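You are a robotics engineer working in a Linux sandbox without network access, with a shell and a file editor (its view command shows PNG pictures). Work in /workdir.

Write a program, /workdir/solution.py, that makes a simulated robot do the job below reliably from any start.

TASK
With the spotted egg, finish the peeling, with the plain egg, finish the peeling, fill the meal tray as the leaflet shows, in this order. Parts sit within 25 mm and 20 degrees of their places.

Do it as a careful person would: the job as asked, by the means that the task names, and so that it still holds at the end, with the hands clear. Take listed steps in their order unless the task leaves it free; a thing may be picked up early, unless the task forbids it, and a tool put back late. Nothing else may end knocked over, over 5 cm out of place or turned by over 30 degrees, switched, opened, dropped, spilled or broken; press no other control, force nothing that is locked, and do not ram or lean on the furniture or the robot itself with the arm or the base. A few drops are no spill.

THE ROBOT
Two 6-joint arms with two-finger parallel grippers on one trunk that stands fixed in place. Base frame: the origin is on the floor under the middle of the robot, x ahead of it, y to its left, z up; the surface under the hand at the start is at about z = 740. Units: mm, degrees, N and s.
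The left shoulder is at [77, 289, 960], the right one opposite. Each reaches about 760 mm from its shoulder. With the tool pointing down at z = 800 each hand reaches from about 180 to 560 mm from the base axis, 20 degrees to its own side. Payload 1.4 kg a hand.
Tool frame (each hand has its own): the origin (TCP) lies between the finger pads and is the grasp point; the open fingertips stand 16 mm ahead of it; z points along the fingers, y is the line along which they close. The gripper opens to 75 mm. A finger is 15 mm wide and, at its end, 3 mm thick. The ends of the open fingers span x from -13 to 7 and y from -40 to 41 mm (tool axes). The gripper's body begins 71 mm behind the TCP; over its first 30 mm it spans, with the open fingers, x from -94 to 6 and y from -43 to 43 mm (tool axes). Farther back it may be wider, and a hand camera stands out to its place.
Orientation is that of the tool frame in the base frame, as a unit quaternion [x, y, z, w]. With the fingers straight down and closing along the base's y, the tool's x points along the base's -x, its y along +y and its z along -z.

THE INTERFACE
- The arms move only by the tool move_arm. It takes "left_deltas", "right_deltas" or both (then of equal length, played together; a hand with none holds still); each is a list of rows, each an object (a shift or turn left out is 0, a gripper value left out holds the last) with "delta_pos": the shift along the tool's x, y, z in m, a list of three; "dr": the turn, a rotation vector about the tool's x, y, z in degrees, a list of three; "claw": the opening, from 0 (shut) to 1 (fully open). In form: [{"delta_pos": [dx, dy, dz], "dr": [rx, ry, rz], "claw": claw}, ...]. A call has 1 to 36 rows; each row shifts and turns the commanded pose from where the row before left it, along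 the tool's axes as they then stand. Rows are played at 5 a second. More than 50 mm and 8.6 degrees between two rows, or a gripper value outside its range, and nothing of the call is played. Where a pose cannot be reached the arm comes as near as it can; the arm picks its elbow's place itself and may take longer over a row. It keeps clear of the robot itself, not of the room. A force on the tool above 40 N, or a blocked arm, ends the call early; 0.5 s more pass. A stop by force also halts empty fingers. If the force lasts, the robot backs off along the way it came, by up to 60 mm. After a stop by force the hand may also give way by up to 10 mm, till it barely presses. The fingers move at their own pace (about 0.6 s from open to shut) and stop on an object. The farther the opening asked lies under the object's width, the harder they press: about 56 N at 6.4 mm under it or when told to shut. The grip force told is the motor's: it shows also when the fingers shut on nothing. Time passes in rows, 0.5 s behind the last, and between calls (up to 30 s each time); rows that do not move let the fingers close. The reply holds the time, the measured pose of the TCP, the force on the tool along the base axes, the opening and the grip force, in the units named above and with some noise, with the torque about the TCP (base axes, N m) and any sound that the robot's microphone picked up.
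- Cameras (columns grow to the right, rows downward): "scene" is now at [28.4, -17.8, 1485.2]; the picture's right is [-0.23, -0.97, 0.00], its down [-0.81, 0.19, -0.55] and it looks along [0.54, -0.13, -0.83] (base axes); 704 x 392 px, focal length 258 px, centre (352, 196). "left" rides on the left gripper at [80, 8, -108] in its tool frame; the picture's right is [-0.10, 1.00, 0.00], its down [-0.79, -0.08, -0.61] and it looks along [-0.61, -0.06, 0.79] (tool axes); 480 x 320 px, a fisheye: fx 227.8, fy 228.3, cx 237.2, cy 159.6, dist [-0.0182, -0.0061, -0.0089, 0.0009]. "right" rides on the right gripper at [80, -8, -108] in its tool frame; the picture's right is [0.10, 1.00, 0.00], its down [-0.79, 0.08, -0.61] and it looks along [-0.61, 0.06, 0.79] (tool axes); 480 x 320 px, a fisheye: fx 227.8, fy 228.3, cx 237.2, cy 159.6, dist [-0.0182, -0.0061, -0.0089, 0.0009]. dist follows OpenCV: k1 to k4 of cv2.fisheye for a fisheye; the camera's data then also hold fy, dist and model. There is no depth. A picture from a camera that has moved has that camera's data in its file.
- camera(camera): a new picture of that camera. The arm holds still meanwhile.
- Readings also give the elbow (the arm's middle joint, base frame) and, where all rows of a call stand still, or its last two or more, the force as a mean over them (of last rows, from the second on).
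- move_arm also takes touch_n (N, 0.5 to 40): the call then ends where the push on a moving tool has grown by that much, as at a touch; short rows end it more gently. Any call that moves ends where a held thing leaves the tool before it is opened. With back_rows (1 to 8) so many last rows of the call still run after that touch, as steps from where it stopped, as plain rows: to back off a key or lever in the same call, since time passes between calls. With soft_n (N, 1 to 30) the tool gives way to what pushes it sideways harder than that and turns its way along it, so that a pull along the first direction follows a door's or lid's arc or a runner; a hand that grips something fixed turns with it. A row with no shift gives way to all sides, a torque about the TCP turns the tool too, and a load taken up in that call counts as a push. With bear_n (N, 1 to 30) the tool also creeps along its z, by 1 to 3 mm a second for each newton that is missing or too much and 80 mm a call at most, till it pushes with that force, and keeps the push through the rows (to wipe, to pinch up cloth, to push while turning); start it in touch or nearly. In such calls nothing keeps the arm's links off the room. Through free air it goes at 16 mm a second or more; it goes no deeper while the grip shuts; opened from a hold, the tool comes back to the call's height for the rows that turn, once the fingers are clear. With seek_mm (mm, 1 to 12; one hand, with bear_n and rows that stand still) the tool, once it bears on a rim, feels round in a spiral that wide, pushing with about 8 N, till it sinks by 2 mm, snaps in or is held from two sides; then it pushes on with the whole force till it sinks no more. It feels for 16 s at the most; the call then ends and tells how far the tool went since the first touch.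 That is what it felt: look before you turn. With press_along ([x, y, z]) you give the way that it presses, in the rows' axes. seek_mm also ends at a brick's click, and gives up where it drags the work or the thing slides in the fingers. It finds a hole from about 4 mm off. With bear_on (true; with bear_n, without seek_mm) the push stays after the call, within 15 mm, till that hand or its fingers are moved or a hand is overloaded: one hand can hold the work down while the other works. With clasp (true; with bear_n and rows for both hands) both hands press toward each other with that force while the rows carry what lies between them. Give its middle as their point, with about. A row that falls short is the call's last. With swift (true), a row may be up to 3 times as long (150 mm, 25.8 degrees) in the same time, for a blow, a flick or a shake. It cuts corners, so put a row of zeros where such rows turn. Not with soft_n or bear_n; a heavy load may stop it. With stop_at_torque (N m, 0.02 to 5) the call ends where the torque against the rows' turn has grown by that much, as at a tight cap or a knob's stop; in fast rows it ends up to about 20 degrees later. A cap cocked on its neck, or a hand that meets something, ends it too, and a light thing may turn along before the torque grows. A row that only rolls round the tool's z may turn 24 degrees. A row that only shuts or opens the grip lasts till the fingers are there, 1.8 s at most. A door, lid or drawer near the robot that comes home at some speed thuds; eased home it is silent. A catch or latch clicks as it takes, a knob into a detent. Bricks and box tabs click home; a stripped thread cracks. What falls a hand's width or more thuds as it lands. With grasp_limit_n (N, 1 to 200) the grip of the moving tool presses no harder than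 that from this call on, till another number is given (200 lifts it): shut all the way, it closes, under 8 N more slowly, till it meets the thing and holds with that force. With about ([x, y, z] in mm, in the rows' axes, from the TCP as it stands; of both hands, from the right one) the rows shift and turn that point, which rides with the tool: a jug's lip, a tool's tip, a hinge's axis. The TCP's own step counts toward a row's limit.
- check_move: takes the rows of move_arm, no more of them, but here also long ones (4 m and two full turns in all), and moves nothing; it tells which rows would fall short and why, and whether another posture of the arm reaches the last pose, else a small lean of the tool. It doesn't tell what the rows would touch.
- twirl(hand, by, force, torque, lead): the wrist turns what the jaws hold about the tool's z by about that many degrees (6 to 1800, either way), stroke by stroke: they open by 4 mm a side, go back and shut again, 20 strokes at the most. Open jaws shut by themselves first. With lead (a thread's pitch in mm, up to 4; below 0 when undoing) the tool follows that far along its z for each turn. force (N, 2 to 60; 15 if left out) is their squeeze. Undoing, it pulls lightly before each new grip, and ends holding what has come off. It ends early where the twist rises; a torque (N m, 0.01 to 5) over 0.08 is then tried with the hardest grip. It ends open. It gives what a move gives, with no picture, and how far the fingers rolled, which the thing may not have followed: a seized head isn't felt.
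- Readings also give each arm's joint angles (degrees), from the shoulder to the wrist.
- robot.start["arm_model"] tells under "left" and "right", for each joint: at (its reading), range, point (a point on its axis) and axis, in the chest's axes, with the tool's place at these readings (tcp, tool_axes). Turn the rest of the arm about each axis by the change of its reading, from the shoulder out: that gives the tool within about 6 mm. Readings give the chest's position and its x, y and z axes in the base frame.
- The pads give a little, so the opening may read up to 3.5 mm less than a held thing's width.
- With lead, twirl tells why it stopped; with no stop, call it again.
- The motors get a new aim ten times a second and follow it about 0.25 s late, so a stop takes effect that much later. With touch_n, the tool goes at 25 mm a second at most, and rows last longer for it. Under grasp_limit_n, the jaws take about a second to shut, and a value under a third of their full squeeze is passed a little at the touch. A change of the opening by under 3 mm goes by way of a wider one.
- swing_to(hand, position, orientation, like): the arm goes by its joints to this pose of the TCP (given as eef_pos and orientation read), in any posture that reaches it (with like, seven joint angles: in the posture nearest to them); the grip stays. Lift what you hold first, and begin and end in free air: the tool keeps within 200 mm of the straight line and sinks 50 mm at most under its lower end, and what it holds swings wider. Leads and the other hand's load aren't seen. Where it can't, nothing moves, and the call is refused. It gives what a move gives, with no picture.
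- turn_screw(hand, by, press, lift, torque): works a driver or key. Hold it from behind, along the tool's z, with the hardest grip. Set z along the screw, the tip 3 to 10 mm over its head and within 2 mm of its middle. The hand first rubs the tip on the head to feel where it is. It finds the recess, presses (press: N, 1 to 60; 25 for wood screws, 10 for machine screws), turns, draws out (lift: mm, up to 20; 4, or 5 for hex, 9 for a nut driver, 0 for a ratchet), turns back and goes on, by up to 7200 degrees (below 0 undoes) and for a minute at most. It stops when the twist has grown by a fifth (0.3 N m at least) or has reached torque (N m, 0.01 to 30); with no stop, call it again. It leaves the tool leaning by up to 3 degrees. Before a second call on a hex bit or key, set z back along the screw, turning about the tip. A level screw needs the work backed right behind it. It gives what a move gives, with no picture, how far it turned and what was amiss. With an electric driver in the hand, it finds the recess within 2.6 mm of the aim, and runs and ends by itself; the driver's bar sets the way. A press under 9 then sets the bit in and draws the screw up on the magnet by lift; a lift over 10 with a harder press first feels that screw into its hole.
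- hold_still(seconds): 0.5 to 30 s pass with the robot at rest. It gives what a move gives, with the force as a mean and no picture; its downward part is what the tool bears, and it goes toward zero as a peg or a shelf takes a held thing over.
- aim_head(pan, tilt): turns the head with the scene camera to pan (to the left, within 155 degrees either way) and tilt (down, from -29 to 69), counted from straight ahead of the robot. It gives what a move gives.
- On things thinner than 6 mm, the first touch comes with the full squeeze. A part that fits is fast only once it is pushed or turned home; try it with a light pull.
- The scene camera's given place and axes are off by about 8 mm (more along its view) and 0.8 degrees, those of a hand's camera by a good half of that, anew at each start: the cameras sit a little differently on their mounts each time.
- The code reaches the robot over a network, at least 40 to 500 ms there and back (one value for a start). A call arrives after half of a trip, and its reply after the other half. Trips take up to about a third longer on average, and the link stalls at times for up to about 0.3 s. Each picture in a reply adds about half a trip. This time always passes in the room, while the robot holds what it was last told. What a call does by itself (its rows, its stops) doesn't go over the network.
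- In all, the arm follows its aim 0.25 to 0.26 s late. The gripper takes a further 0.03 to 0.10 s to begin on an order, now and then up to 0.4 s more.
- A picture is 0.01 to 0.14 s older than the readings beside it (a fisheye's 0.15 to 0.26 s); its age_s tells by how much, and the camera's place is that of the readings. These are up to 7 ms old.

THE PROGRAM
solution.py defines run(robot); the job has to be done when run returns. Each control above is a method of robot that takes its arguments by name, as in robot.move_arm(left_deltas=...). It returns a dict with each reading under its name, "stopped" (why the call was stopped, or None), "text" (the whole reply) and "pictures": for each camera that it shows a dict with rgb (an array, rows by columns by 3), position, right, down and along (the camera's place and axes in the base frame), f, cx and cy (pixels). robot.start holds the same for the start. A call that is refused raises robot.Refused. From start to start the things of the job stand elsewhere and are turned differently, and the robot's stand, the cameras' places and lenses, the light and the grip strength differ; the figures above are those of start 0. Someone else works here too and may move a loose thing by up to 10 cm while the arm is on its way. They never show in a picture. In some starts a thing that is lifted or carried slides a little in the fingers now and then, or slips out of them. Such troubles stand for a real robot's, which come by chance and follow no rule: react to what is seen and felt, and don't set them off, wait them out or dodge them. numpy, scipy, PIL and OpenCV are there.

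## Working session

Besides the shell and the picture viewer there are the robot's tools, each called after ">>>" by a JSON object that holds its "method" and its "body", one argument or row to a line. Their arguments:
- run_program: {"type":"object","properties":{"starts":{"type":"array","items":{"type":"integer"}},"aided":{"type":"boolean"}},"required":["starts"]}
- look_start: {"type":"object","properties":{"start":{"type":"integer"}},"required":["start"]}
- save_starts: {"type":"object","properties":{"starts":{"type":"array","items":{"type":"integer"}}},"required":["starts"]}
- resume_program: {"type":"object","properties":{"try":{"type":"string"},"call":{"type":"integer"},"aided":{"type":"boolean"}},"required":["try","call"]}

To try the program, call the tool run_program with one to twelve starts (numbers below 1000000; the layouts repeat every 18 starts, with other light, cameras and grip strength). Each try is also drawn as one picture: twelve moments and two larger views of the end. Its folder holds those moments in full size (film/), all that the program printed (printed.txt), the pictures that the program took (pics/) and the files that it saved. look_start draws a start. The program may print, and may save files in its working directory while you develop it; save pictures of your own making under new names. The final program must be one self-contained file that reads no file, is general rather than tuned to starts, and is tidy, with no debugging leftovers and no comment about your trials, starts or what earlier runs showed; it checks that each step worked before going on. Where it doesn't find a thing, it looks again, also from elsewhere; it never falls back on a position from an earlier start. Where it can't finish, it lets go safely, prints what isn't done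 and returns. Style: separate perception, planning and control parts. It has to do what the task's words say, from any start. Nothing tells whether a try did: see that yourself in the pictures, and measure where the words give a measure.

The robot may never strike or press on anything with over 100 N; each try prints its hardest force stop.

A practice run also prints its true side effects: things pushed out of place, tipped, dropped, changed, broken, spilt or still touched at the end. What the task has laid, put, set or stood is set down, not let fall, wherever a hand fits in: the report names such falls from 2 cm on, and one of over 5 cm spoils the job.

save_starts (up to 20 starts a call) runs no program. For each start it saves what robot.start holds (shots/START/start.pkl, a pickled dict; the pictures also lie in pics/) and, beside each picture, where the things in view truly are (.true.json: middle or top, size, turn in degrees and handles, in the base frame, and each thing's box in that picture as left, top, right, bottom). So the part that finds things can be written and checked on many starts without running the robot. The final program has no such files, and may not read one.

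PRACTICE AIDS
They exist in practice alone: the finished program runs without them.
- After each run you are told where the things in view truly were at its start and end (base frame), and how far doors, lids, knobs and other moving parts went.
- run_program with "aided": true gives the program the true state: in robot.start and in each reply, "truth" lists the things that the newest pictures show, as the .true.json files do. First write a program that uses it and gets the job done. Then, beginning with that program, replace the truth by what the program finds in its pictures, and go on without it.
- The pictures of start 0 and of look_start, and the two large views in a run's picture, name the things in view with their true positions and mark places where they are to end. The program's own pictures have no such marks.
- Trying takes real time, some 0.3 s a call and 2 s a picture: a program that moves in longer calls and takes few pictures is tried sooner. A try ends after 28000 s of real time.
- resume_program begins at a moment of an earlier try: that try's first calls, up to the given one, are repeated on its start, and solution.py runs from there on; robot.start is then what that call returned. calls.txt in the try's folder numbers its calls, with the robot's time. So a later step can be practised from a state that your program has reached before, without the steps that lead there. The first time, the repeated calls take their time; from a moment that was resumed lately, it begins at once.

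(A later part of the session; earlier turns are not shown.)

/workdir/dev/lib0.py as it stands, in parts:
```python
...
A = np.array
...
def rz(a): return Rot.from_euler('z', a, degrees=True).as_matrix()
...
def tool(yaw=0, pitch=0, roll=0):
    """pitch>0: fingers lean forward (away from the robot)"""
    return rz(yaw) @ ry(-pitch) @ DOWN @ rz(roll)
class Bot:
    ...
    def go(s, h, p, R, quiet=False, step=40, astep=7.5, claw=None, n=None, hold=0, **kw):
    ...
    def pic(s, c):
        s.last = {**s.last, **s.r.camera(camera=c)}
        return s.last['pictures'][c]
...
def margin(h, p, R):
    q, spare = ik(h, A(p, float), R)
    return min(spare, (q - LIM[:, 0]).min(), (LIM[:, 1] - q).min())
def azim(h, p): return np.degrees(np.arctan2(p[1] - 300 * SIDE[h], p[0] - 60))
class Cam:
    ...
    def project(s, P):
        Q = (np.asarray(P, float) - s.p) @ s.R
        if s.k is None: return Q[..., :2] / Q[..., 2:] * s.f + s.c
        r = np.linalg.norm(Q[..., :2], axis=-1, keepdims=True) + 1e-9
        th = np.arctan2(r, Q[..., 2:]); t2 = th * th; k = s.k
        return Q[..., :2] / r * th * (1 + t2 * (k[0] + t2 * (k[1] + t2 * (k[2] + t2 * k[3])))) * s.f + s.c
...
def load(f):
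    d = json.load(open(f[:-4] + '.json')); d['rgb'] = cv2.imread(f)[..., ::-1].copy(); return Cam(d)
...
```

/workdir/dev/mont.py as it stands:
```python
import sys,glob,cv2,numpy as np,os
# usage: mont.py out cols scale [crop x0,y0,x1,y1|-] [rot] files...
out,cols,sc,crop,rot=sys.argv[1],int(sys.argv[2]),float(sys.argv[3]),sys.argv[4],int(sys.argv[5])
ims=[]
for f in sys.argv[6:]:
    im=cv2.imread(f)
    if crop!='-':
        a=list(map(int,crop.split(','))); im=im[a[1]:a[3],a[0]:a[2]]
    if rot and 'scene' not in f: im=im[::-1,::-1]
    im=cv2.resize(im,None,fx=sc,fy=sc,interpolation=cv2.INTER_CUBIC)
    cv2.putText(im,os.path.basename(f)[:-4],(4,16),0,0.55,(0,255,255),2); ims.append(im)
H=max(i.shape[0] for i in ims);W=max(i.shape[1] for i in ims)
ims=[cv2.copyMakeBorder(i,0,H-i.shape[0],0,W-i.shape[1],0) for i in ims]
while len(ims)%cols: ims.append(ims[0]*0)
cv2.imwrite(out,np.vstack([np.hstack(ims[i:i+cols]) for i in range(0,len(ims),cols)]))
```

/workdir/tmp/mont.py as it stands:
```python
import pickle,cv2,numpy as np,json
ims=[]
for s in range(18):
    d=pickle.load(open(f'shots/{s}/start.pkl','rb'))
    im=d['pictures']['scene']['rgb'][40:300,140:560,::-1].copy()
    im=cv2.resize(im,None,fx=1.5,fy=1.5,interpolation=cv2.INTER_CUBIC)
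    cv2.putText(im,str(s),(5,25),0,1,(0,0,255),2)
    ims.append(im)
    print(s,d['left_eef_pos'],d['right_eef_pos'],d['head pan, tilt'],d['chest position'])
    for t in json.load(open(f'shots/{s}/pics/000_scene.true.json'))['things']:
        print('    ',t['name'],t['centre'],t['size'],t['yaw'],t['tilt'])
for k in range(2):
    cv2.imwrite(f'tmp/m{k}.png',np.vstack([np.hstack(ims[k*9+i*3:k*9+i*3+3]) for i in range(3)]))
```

View /workdir/tmp/b.png

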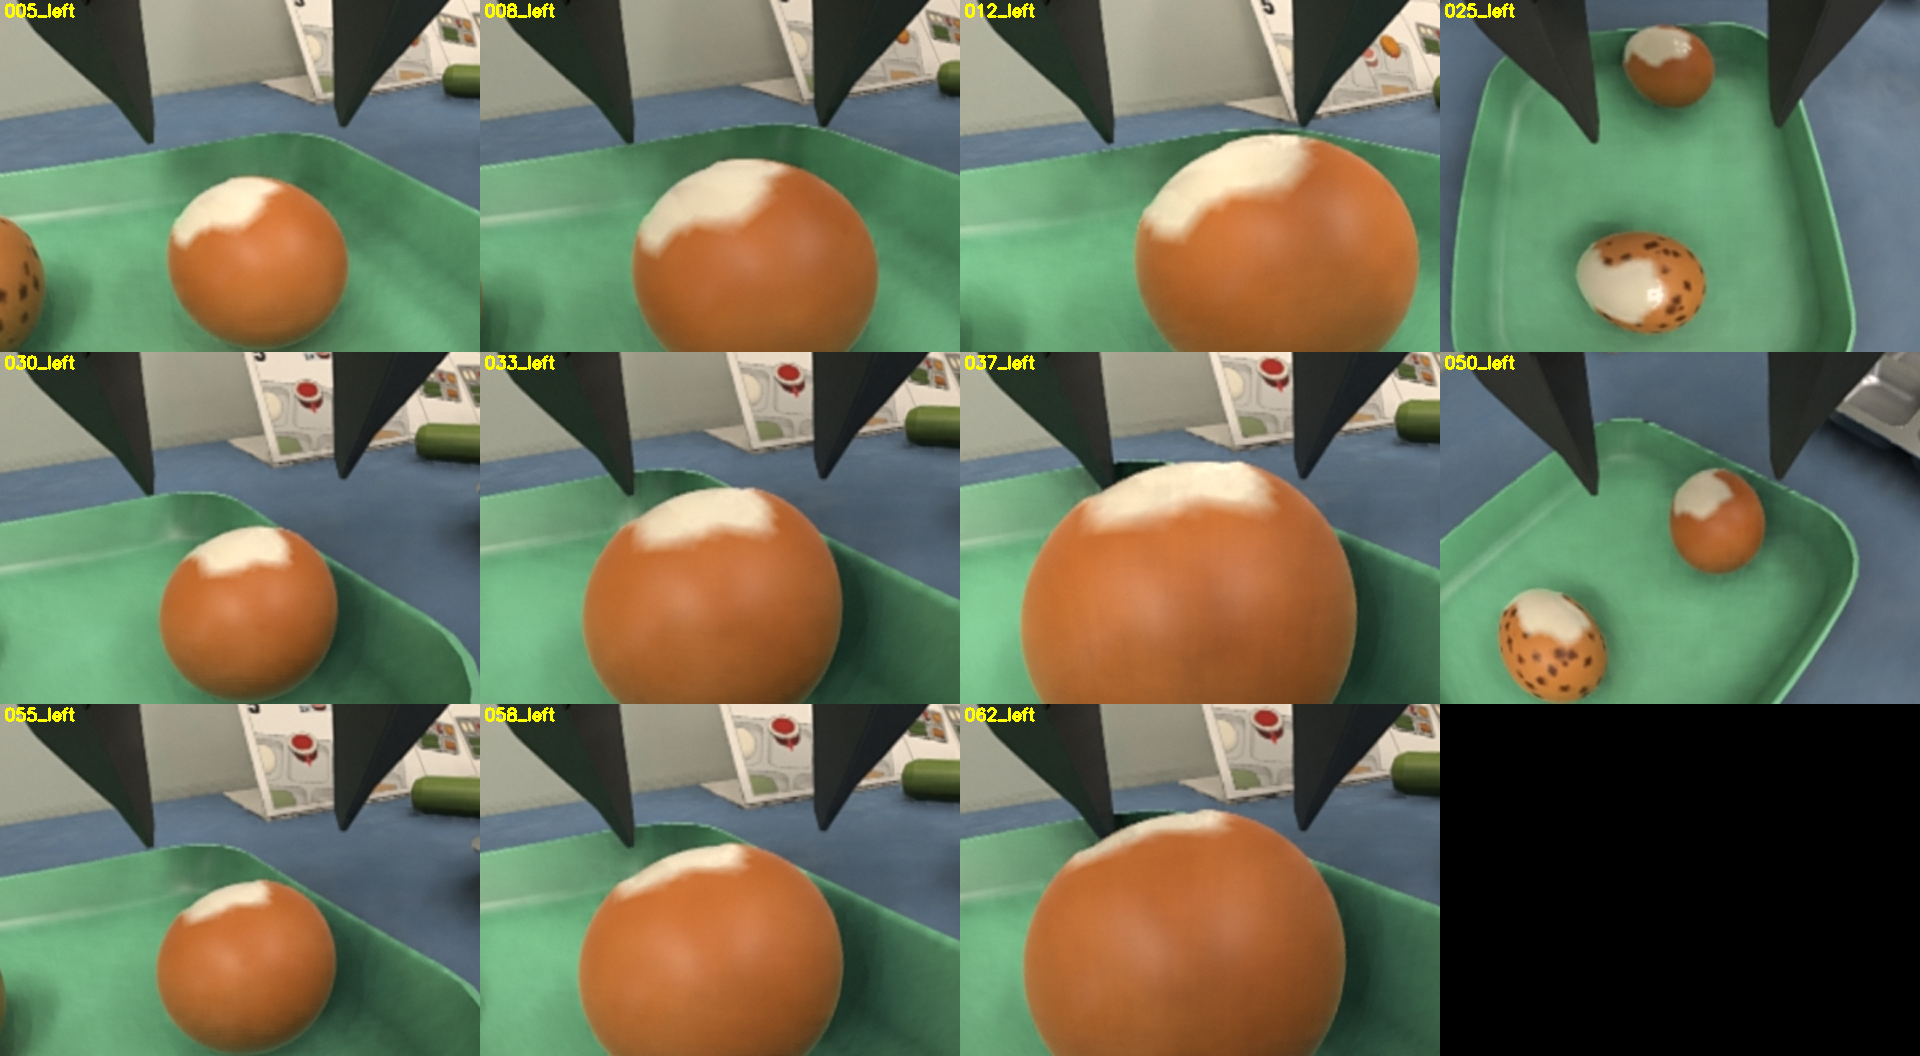

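```bash
cd /workdir; cat > dev/boxpose.py <<'E'
import sys; sys.path.insert(0,'/workdir/dev')
from lib0 import *
from scipy.optimize import least_squares
import copy
def corners(t):
    s=A(t['size'])/2
    return A([[a,b,c] for a in(-1,1) for b in(-1,1) for c in(-1,1)])*s@rz(t['yaw']).T+t['centre']
def solve(cam,things):
    H,W=(320,480) if cam.k is not None else (392,704)
    ts=[t for t in things if 'box' in t and t['tilt']<1 and t['name']!='leaflet']
    def mk(x):
        c=copy.copy(cam); c.p=cam.p+x[:3]; c.R=Rot.from_rotvec(x[3:],degrees=True).as_matrix()@cam.R; return c
    def res(x):
        c=mk(x); o=[]
        for t in ts:
            u=c.project(corners(t)); bb=np.r_[u.min(0),u.max(0)]; b=A(t['box'])
            ok=(b>0)&(b<[W-1,H-1,W-1,H-1])
            o+=list((bb-b)[ok])
        return np.r_[o,x[:3]/30,x[3:]/10]
    r=least_squares(res,np.zeros(6),loss='soft_l1')
    return r.x,np.std(r.fun[:-6]),len(ts),mk(r.x)
if __name__=='__main__':
    for s in range(18):
        o=''
        for c in('left','right','scene'):
            cam=load(f'shots/{s}/pics/000_{c}.png')
            x,e,n,_=solve(cam,json.load(open(f'shots/{s}/pics/000_{c}.true.json'))['things'])
            o+=f' | {x[:3]} {x[3:]} {e:.1f} n{n}'
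        print(s,o)
E
python3 dev/boxpose.py
```

```text
0  | [-13.7  -6.    1.6] [ 1.5 -0.3  2.8] 2.1 n7 | [-1.7  6.6 -3.3] [ 3.4  0.5 -2.9] 5.6 n7 | [-27.5  -1.7   3.4] [-1.1 -0.   0.7] 2.4 n7
1  | [-9.2  3.2 -0.1] [ 0.9 -0.6 -1.1] 3.6 n6 | [ 1.7 27.4 -2.3] [ 2.2 -0.3 -6. ] 4.2 n6 | [-25.3   4.3  -5.7] [-0.3 -2.1  0.2] 2.0 n7
2  | [-16.6  -9.3   9. ] [-1.  -0.6  2.6] 2.1 n7 | [ 0.2 11.3 -0. ] [-1.  -0.1 -1.5] 4.0 n6 | [-26.9  -8.  -11.3] [-1.1 -0.8  1.4] 2.0 n7
3  | [-15.4  -1.5  -0.9] [-0.9 -2.2  0.8] 3.1 n7 | [-5.2  6.8 17.3] [ 0.9  1.3 -3. ] 7.8 n7 | [-20.8   5.   -0.3] [-0.7 -0.8  1.3] 2.2 n7
4  | [-22.1 -30.3   3.2] [ 3.2 -4.1  1.2] 2.7 n6 | [ 3.5  7.4 16.5] [-0.3  1.9  0.3] 5.6 n4 | [-24.6 -15.2 -14.5] [ 1.3 -1.9  0.1] 5.2 n6
5  | [-1.5  9.1 12.2] [ 0.7  2.5 -2.9] 2.7 n7 | [0.1 1.5 7. ] [-1.6  0.2 -2. ] 8.9 n7 | [-13.7  -2.1  -4.3] [ 0.4 -0.5  0.8] 1.8 n7
6  | [-9.1 -1.4  6.1] [ 0.4 -0.8 -0.2] 6.6 n7 | [10.2 -1.5 13.1] [1.5 2.4 0.3] 5.9 n6 | [-30.1  -0.    3.3] [-0.3 -1.1  0.9] 2.7 n7
7  | [-13.8  15.    1.6] [ 0.6 -0.1 -3.8] 4.8 n6 | [-4.4 -0.3 22.8] [-2.8 -0.5  0.8] 5.3 n6 | [-30.7 -28.6  17.8] [ 1.3 -2.1  0.7] 3.6 n7
8  | [-20.3 -11.    3.2] [-0.5 -3.6  3.7] 5.1 n7 | [-9.2  0.4 -7.1] [-1.5 -0.3  2.3] 4.6 n5 | [-5.7 -0.7  7. ] [0.1 0.6 0. ] 4.5 n6
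9  | [-7.3 -9.1  0.8] [1.1 2.7 2.7] 2.4 n5 | [-17.1  12.9   0.4] [-2.9 -2.6 -2.5] 4.9 n6 | [-37.5 -41.2  17. ] [ 3.1 -1.5  1. ] 2.9 n6
10  | [-2.4 -7.6 13.6] [1.1 1.  2.4] 3.5 n6 | [-12.4  -0.3  21.8] [ 1.2 -0.9 -1.8] 5.3 n6 | [-34.4   4.   -6.3] [-0.1 -2.8  0.6] 3.1 n7
11  | [-7.4 -9.9  9.7] [2.6 2.1 2.4] 4.2 n7 | [-11.7  14.7  -2.3] [-4.  -2.9 -4.5] 8.4 n6 | [-4.5 -8.4 27.1] [1.1 0.8 1.3] 2.7 n7
12  | [-10.9  -3.9   4.9] [1.1 0.7 1.8] 2.8 n7 | [-0.8 10.7  5.7] [ 0.6  1.4 -2.1] 8.3 n6 | [-24.  -29.   32.9] [ 2.6 -0.2  1.7] 4.3 n7
13  | [-15.2 -19.   -4.6] [-0.8 -1.   2.8] 3.3 n6 | [-31.4  21.7  20.6] [-2.4 -0.5  1.6] 5.0 n6 | [-36.2  19.7   4.4] [-0.9 -2.3 -0.2] 2.1 n7
14  | [-18.8 -16.4 -12.4] [ 1.8 -1.7  2.5] 4.1 n6 | [-10.5   1.3 -10. ] [-1.1 -0.9 -0.4] 4.4 n5 | [-60.3   8.4 -20.1] [-1.  -3.8  0.6] 7.9 n6
15  | [-26.3 -26.    6.3] [ 4.4  0.3 -1.6] 5.4 n6 | [-4.5 10.3 -7.8] [-1.2 -2.2 -0.2] 3.8 n5 | [ -4.7 -22.2   4.3] [ 1.9 -2.   0.2] 5.1 n6
16  | [-10.3  -5.7   1.1] [ 1.  -2.1  2.7] 3.7 n6 | [-3.6 -8.9  0.5] [-1.7 -0.3  2.8] 5.8 n5 | [-66.7 -20.4 -19.6] [-0.1 -2.9  0.8] 6.3 n7
17  | [-37.4 -15.9   2.9] [-2.4 -6.8  2.7] 3.2 n6 | [-15.4  22.9  -0.8] [ 0.5 -3.9 -3.3] 3.4 n6 | [-35.8   7.   -4.7] [-0.4 -2.2  1.1] 7.1 n7
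```

```bash
cd /workdir; cat > dev/e6.py <<'E'
def run(robot):
    b = Bot(robot); log=[]
    T={}
    def shot(c,tag):
        d=b.pic(c)
        for t in b.last['truth']: T[(t['name'],tuple(t['centre']))]=t
        log.append(dict(tag=tag,cam=c,pic=d,read={k:v for k,v in b.last.items() if k not in('pictures','text')}))
    b.go('left',[260,460,980],tool(35,0),quiet=True,step=50)
    b.go('right',[260,-480,980],tool(-35,0),quiet=True,step=50)
    b.last=robot.aim_head(pan=-5,tilt=56); shot('scene','scene')
    find=lambda n:[t for t in T.values() if t['name']==n]
    d=A(find('green peeling dish')[0]['centre']); tr=A(find('steel meal tray')[0]['centre'])
    def view(h,c,z,pit,roll,tag,claw=1,fw=20):
        for p2 in range(pit,60,5):
            R=tool(azim(h,c),p2,roll); p=A([c[0],c[1],z])-R[:,0]*fw
            if margin(h,p,R)>5:
                b.go(h,p,R,quiet=True,hold=2,step=50,astep=8.5,claw=claw); shot(h,tag); return
    view('left',d,900,0,0,'dish')
    view('left',d,830,10,0,'dish',claw=0)
    view('left',d,830,0,80,'dish',claw=.6)
    view('left',d,830,0,40,'dish')
    view('left',d,830,0,-80,'dish')
    view('left',tr,900,10,-40,'tray')
    view('left',tr,850,10,0,'tray')
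    b.go('left',[260,460,980],tool(35,0),quiet=True,step=50)
    view('right',tr,920,0,0,'tray')
    view('right',tr,850,10,70,'tray',claw=0)
    view('right',tr,850,10,-70,'tray',claw=.6)
    view('right',tr,850,35,0,'tray')
    for n in ('rice cake roll','fried tempeh','chilli sauce tub','tangerine'):
        for t in find(n): view('right',A(t['centre']),840,0,0,n)
    pickle.dump(dict(log=log,things=list(T.values())),open('log.pkl','wb'))
E
cat dev/lib0.py dev/e6.py > solution.py
```

```text
(no output)
```

>>> {"method": "run_program", "body": {
  "starts": [1,2,3,5,13,17],
  "aided": true
}}

```text
start 1: the program ran to its end; ended at 66 s after 37 calls; force stops 0; side effects: none; picture: runs/012_start1/film.png
truly, at the start (base frame, mm): spotted egg middle [540.0, 270.0, 765.0], turned -16.0 degrees; plain egg middle [535.0, 188.0, 765.0], turned 9.0 degrees; steel meal tray middle [435.0, -86.0, 753.0], turned -4.0 degrees; rice cake roll middle [569.0, -483.0, 758.0], turned 22.0 degrees; rice cake roll middle [672.0, -114.0, 758.0], turned 29.0 degrees; fried tempeh middle [586.0, -329.0, 753.0], turned -96.0 degrees; chilli sauce tub middle [525.0, -377.0, 758.0], turned -90.0 degrees; tangerine middle [457.0, -305.0, 767.0], turned -90.0 degrees; green peeling dish middle [540.0, 230.0, 755.0], turned -90.0 degrees; serving platter middle [565.0, -325.0, 747.0], turned -90.0 degrees
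truly, at the end (base frame, mm): spotted egg middle [540.0, 270.0, 765.0], turned -16.0 degrees; plain egg middle [535.0, 188.0, 765.0], turned 9.0 degrees; steel meal tray middle [435.0, -86.0, 753.0], turned -4.0 degrees; rice cake roll middle [569.0, -483.0, 758.0], turned 22.0 degrees; rice cake roll middle [672.0, -114.0, 758.0], turned 29.0 degrees; fried tempeh middle [586.0, -329.0, 753.0], turned -96.0 degrees; chilli sauce tub middle [525.0, -377.0, 758.0], turned -90.0 degrees; tangerine middle [457.0, -305.0, 767.0], turned -90.0 degrees; serving platter middle [565.0, -325.0, 747.0], turned -90.0 degrees; leaflet middle [876.0, -173.0, 873.0], turned -91.0 degrees; green peeling dish middle [540.0, 230.0, 755.0], turned -90.0 degrees

start 2: the program ran to its end; ended at 48 s after 35 calls; force stops 0; side effects: none; picture: runs/012_start2/film.png
truly, at the start (base frame, mm): spotted egg middle [540.0, 320.0, 765.0], turned -16.0 degrees; plain egg middle [535.0, 238.0, 765.0], turned 9.0 degrees; steel meal tray middle [553.0, -19.0, 753.0], turned 176.0 degrees; rice cake roll middle [648.0, -252.0, 762.0], turned 73.0 degrees; rice cake roll middle [499.0, -442.0, 758.0], turned 176.0 degrees; fried tempeh middle [357.0, -196.0, 749.0], turned 144.0 degrees; chilli sauce tub middle [749.0, -306.0, 754.0], turned 28.0 degrees; tangerine middle [457.0, -255.0, 767.0], turned -90.0 degrees; green peeling dish middle [540.0, 280.0, 755.0], turned -90.0 degrees; serving platter middle [565.0, -275.0, 747.0], turned -90.0 degrees
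truly, at the end (base frame, mm): spotted egg middle [540.0, 320.0, 765.0], turned -16.0 degrees; plain egg middle [535.0, 238.0, 765.0], turned 9.0 degrees; steel meal tray middle [553.0, -19.0, 753.0], turned 176.0 degrees; rice cake roll middle [648.0, -252.0, 762.0], turned 73.0 degrees; rice cake roll middle [499.0, -442.0, 758.0], turned 176.0 degrees; fried tempeh middle [357.0, -196.0, 749.0], turned 144.0 degrees; chilli sauce tub middle [749.0, -306.0, 754.0], turned 28.0 degrees; tangerine middle [457.0, -255.0, 767.0], turned -90.0 degrees; serving platter middle [565.0, -275.0, 747.0], turned -90.0 degrees; green peeling dish middle [540.0, 280.0, 755.0], turned -90.0 degrees; leaflet middle [877.0, 68.0, 873.0], turned -89.0 degrees

start 3: the program ran to its end; ended at 52 s after 37 calls; force stops 0; side effects: none; picture: runs/012_start3/film.png
truly, at the start (base frame, mm): spotted egg middle [540.0, 320.0, 765.0], turned -16.0 degrees; plain egg middle [535.0, 238.0, 765.0], turned 9.0 degrees; steel meal tray middle [446.0, -9.0, 753.0], turned -171.0 degrees; rice cake roll middle [674.0, -292.0, 762.0], turned -92.0 degrees; rice cake roll middle [574.0, -303.0, 762.0], turned -102.0 degrees; fried tempeh middle [366.0, -244.0, 749.0], turned 131.0 degrees; chilli sauce tub middle [499.0, -360.0, 758.0], turned -86.0 degrees; tangerine middle [461.0, -266.0, 767.0], turned -92.0 degrees; green peeling dish middle [540.0, 280.0, 755.0], turned -90.0 degrees; serving platter middle [569.0, -289.0, 747.0], turned -92.0 degrees
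truly, at the end (base frame, mm): spotted egg middle [540.0, 320.0, 765.0], turned -16.0 degrees; plain egg middle [535.0, 238.0, 765.0], turned 9.0 degrees; steel meal tray middle [446.0, -9.0, 753.0], turned -171.0 degrees; rice cake roll middle [674.0, -292.0, 762.0], turned -92.0 degrees; rice cake roll middle [574.0, -303.0, 762.0], turned -102.0 degrees; fried tempeh middle [366.0, -244.0, 749.0], turned 131.0 degrees; chilli sauce tub middle [499.0, -360.0, 758.0], turned -86.0 degrees; tangerine middle [461.0, -266.0, 767.0], turned -92.0 degrees; serving platter middle [569.0, -289.0, 747.0], turned -92.0 degrees; green peeling dish middle [540.0, 280.0, 755.0], turned -90.0 degrees

start 5: the program ran to its end; ended at 50 s after 37 calls; force stops 0; side effects: none; picture: runs/012_start5/film.png
truly, at the start (base frame, mm): spotted egg middle [540.0, 320.0, 765.0], turned -16.0 degrees; plain egg middle [535.0, 238.0, 765.0], turned 9.0 degrees; steel meal tray middle [398.0, 7.0, 753.0], turned -82.0 degrees; rice cake roll middle [670.0, -275.0, 762.0], turned -90.0 degrees; rice cake roll middle [602.0, -275.0, 762.0], turned -90.0 degrees; fried tempeh middle [377.0, -289.0, 749.0], turned -62.0 degrees; chilli sauce tub middle [512.0, -445.0, 754.0], turned 12.0 degrees; tangerine middle [457.0, -255.0, 767.0], turned -90.0 degrees; green peeling dish middle [540.0, 280.0, 755.0], turned -90.0 degrees; serving platter middle [565.0, -275.0, 747.0], turned -90.0 degrees
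truly, at the end (base frame, mm): spotted egg middle [540.0, 320.0, 765.0], turned -16.0 degrees; plain egg middle [535.0, 238.0, 765.0], turned 9.0 degrees; steel meal tray middle [398.0, 7.0, 753.0], turned -82.0 degrees; rice cake roll middle [670.0, -275.0, 762.0], turned -90.0 degrees; rice cake roll middle [602.0, -275.0, 762.0], turned -90.0 degrees; fried tempeh middle [377.0, -289.0, 749.0], turned -62.0 degrees; chilli sauce tub middle [512.0, -445.0, 754.0], turned 12.0 degrees; tangerine middle [457.0, -255.0, 767.0], turned -90.0 degrees; serving platter middle [565.0, -275.0, 747.0], turned -90.0 degrees; green peeling dish middle [540.0, 280.0, 755.0], turned -90.0 degrees; leaflet middle [835.0, -34.0, 873.0], turned -90.0 degrees

start 13: the program ran to its end; ended at 53 s after 33 calls; force stops 0; side effects: none; picture: runs/012_start13/film.png
truly, at the start (base frame, mm): spotted egg middle [540.0, 320.0, 765.0], turned -16.0 degrees; plain egg middle [535.0, 238.0, 765.0], turned 9.0 degrees; steel meal tray middle [515.0, 12.0, 753.0], turned -90.0 degrees; rice cake roll middle [800.0, -307.0, 758.0], turned 138.0 degrees; rice cake roll middle [538.0, -335.0, 762.0], turned 149.0 degrees; fried tempeh middle [568.0, -223.0, 753.0], turned -105.0 degrees; chilli sauce tub middle [702.0, 35.0, 754.0], turned -59.0 degrees; tangerine middle [446.0, -243.0, 767.0], turned -96.0 degrees; green peeling dish middle [540.0, 280.0, 755.0], turned -90.0 degrees; serving platter middle [551.0, -274.0, 747.0], turned -96.0 degrees
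truly, at the end (base frame, mm): spotted egg middle [540.0, 320.0, 765.0], turned -16.0 degrees; plain egg middle [535.0, 238.0, 765.0], turned 9.0 degrees; steel meal tray middle [515.0, 12.0, 753.0], turned -90.0 degrees; rice cake roll middle [800.0, -307.0, 758.0], turned 138.0 degrees; rice cake roll middle [538.0, -335.0, 762.0], turned 149.0 degrees; fried tempeh middle [568.0, -223.0, 753.0], turned -105.0 degrees; chilli sauce tub middle [702.0, 35.0, 754.0], turned -59.0 degrees; tangerine middle [446.0, -243.0, 767.0], turned -96.0 degrees; green peeling dish middle [540.0, 280.0, 755.0], turned -90.0 degrees; leaflet middle [870.0, 10.0, 873.0], turned -87.0 degrees; serving platter middle [551.0, -274.0, 747.0], turned -96.0 degrees

start 17: the program ran to its end; ended at 42 s after 35 calls; force stops 0; side effects: none; picture: runs/012_start17/film.png
truly, at the start (base frame, mm): spotted egg middle [540.0, 270.0, 765.0], turned -16.0 degrees; plain egg middle [535.0, 188.0, 765.0], turned 9.0 degrees; steel meal tray middle [538.0, -50.0, 753.0], turned -94.0 degrees; rice cake roll middle [514.0, -480.0, 758.0], turned -177.0 degrees; rice cake roll middle [708.0, -41.0, 758.0], turned 82.0 degrees; fried tempeh middle [567.0, -274.0, 753.0], turned -171.0 degrees; chilli sauce tub middle [300.0, -237.0, 754.0], turned -7.0 degrees; tangerine middle [457.0, -305.0, 767.0], turned -90.0 degrees; green peeling dish middle [540.0, 230.0, 755.0], turned -90.0 degrees; serving platter middle [565.0, -325.0, 747.0], turned -90.0 degrees
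truly, at the end (base frame, mm): spotted egg middle [540.0, 270.0, 765.0], turned -16.0 degrees; plain egg middle [535.0, 188.0, 765.0], turned 9.0 degrees; steel meal tray middle [538.0, -50.0, 753.0], turned -94.0 degrees; rice cake roll middle [514.0, -480.0, 758.0], turned -177.0 degrees; rice cake roll middle [708.0, -41.0, 758.0], turned 82.0 degrees; fried tempeh middle [567.0, -274.0, 753.0], turned -171.0 degrees; chilli sauce tub middle [300.0, -237.0, 754.0], turned -7.0 degrees; tangerine middle [457.0, -305.0, 767.0], turned -90.0 degrees; serving platter middle [565.0, -325.0, 747.0], turned -90.0 degrees; leaflet middle [849.0, 15.0, 873.0], turned -90.0 degrees; green peeling dish middle [540.0, 230.0, 755.0], turned -90.0 degrees
t 19.6 left cmd [555.7 -47.  908.8] err [-279.1  193.8  -22.5] rot [  6.3  -8.1 -75.2] F [-1.3, 0.5, -1.3] op 75.1 0.0 stop stopped in row 11 (left hand): the arm was blocked (hand on the robot's body); the commanded pose is now the measured one
   >> ["stopped in row 11 (left hand): the arm was blocked (hand on the robot's body); the commanded pose is now the measured one"]
```

```bash
cd /workdir; ls -d runs/*; D=$(ls -d runs/* | tail -1); python3 dev/mont.py tmp/b.png 4 1 - 1 $(ls $D/pics/*_{left,right}.png | sort| tail -16 )
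```

```text
runs/002_start1
runs/003_start0
runs/004_start0
runs/005_start0
runs/006_start0
runs/007_start0
runs/008_start0
runs/009_start0
runs/010_start0
runs/011_start1
runs/012_start1
runs/012_start13
runs/012_start17
runs/012_start2
runs/012_start3
runs/012_start5
```

View /workdir/tmp/b.png

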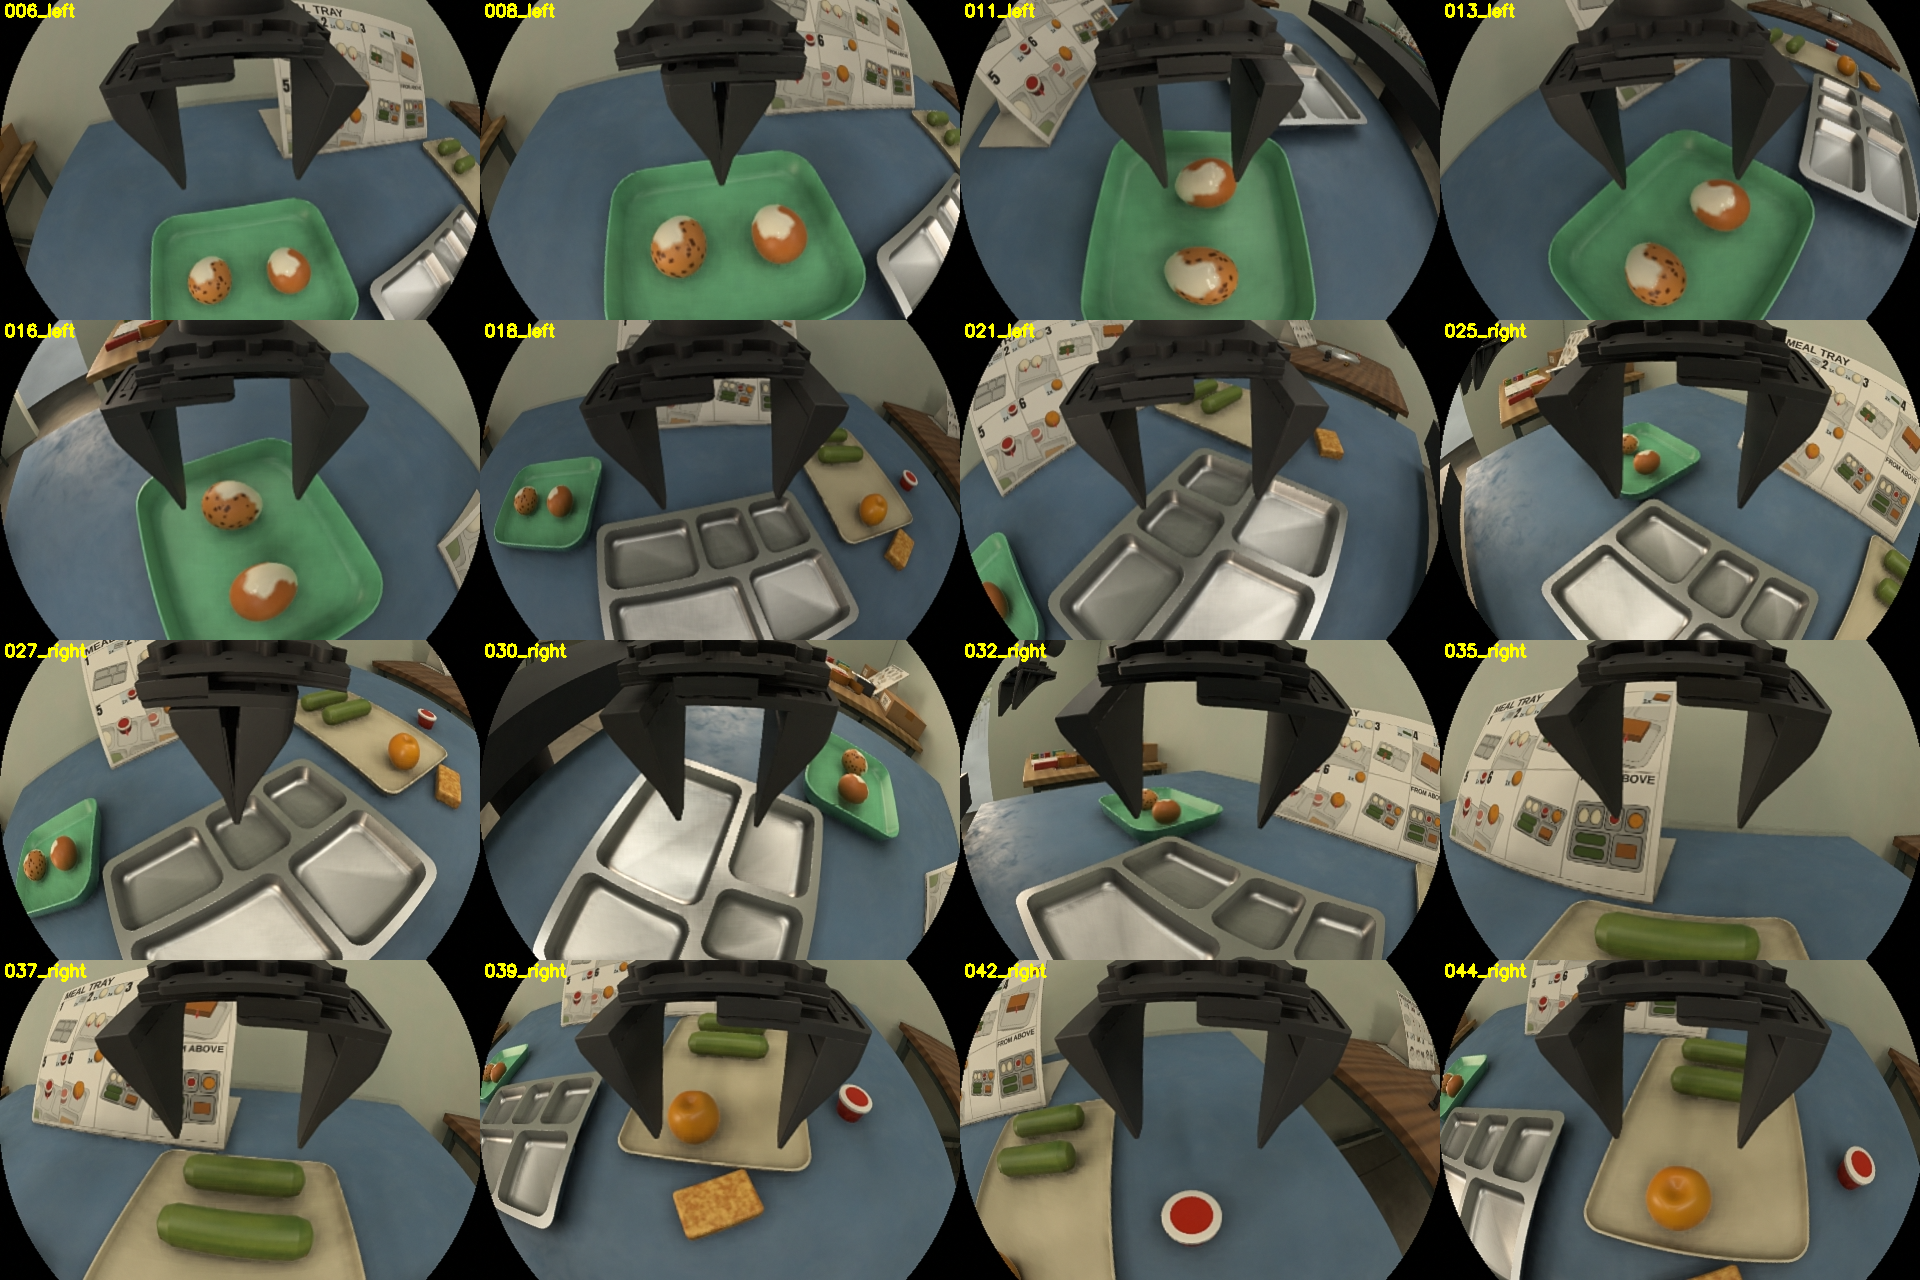

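```bash
cd /workdir; cat > tmp/t.py <<'E'
import sys; sys.path.insert(0,'dev')
from lib0 import *
for s in (17,1):
  L=pickle.load(open(f'runs/012_start{s}/log.pkl','rb'))['log']
  for l in L[1:9]:
    r=l['read']; h=l['cam']; print(l['tag'],r['t'],r[h+'_eef_pos'],r[h+'_joint angles'])
E
python3 tmp/t.py; python3 dev/mont.py tmp/b.png 3 1 - 0 runs/012_start17/film/0[2-7]*
```

```text
dish 7.5 [554.2, 226.6, 904.2] [8.4, 55.8, 0.0, 38.9, 72.1, 89.9, 0.5]
dish 9.0 [559.1, 225.8, 837.1] [8.5, 61.8, 0.0, 42.7, 65.2, 90.0, 0.2]
dish 12.1 [540.9, 210.0, 825.1] [15.4, 60.6, 0.0, 48.6, 70.9, 89.7, -72.2]
dish 14.2 [555.4, 211.9, 833.6] [13.1, 66.6, 0.0, 34.6, 73.1, 90.2, -35.7]
dish 16.2 [540.8, 228.1, 820.7] [8.6, 77.6, 0.0, 15.8, 85.6, 91.3, 3.9]
tray 19.6 [276.6, 146.8, 886.3] [22.7, -0.3, 0.0, 128.1, 42.8, 58.7, -49.1]
tray 22.1 [547.6, -56.1, 847.0] [35.9, 66.3, 0.0, 35.6, 46.2, 89.2, -0.4]
tray 28.5 [556.7, -43.8, 934.6] [27.3, 50.1, 0.0, 46.0, 52.8, 90.2, 0.0]
dish 9.2 [558.3, 227.3, 906.6] [8.3, 54.2, 0.0, 41.5, 69.3, 90.0, 0.4]
dish 11.5 [556.5, 229.7, 833.4] [8.0, 61.6, 0.0, 43.9, 64.7, 89.9, -0.1]
dish 15.4 [539.2, 210.7, 827.5] [15.4, 60.2, 0.0, 48.8, 71.3, 89.9, -72.6]
dish 18.2 [551.7, 212.9, 829.9] [13.0, 66.3, 0.0, 36.1, 72.7, 90.1, -35.7]
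dish 23.1 [545.6, 248.9, 826.6] [1.2, 60.8, 0.0, 47.9, 71.7, 90.2, 72.1]
tray 27.0 [454.2, -81.8, 906.8] [40.8, 51.5, 0.0, 49.1, 54.3, 88.0, 35.8]
tray 30.0 [446.6, -97.5, 863.2] [45.7, 56.2, 0.0, 49.3, 49.1, 89.7, 0.0]
tray 37.6 [450.4, -75.4, 925.5] [29.8, 49.9, 0.0, 45.0, 79.6, 89.9, 0.3]
```

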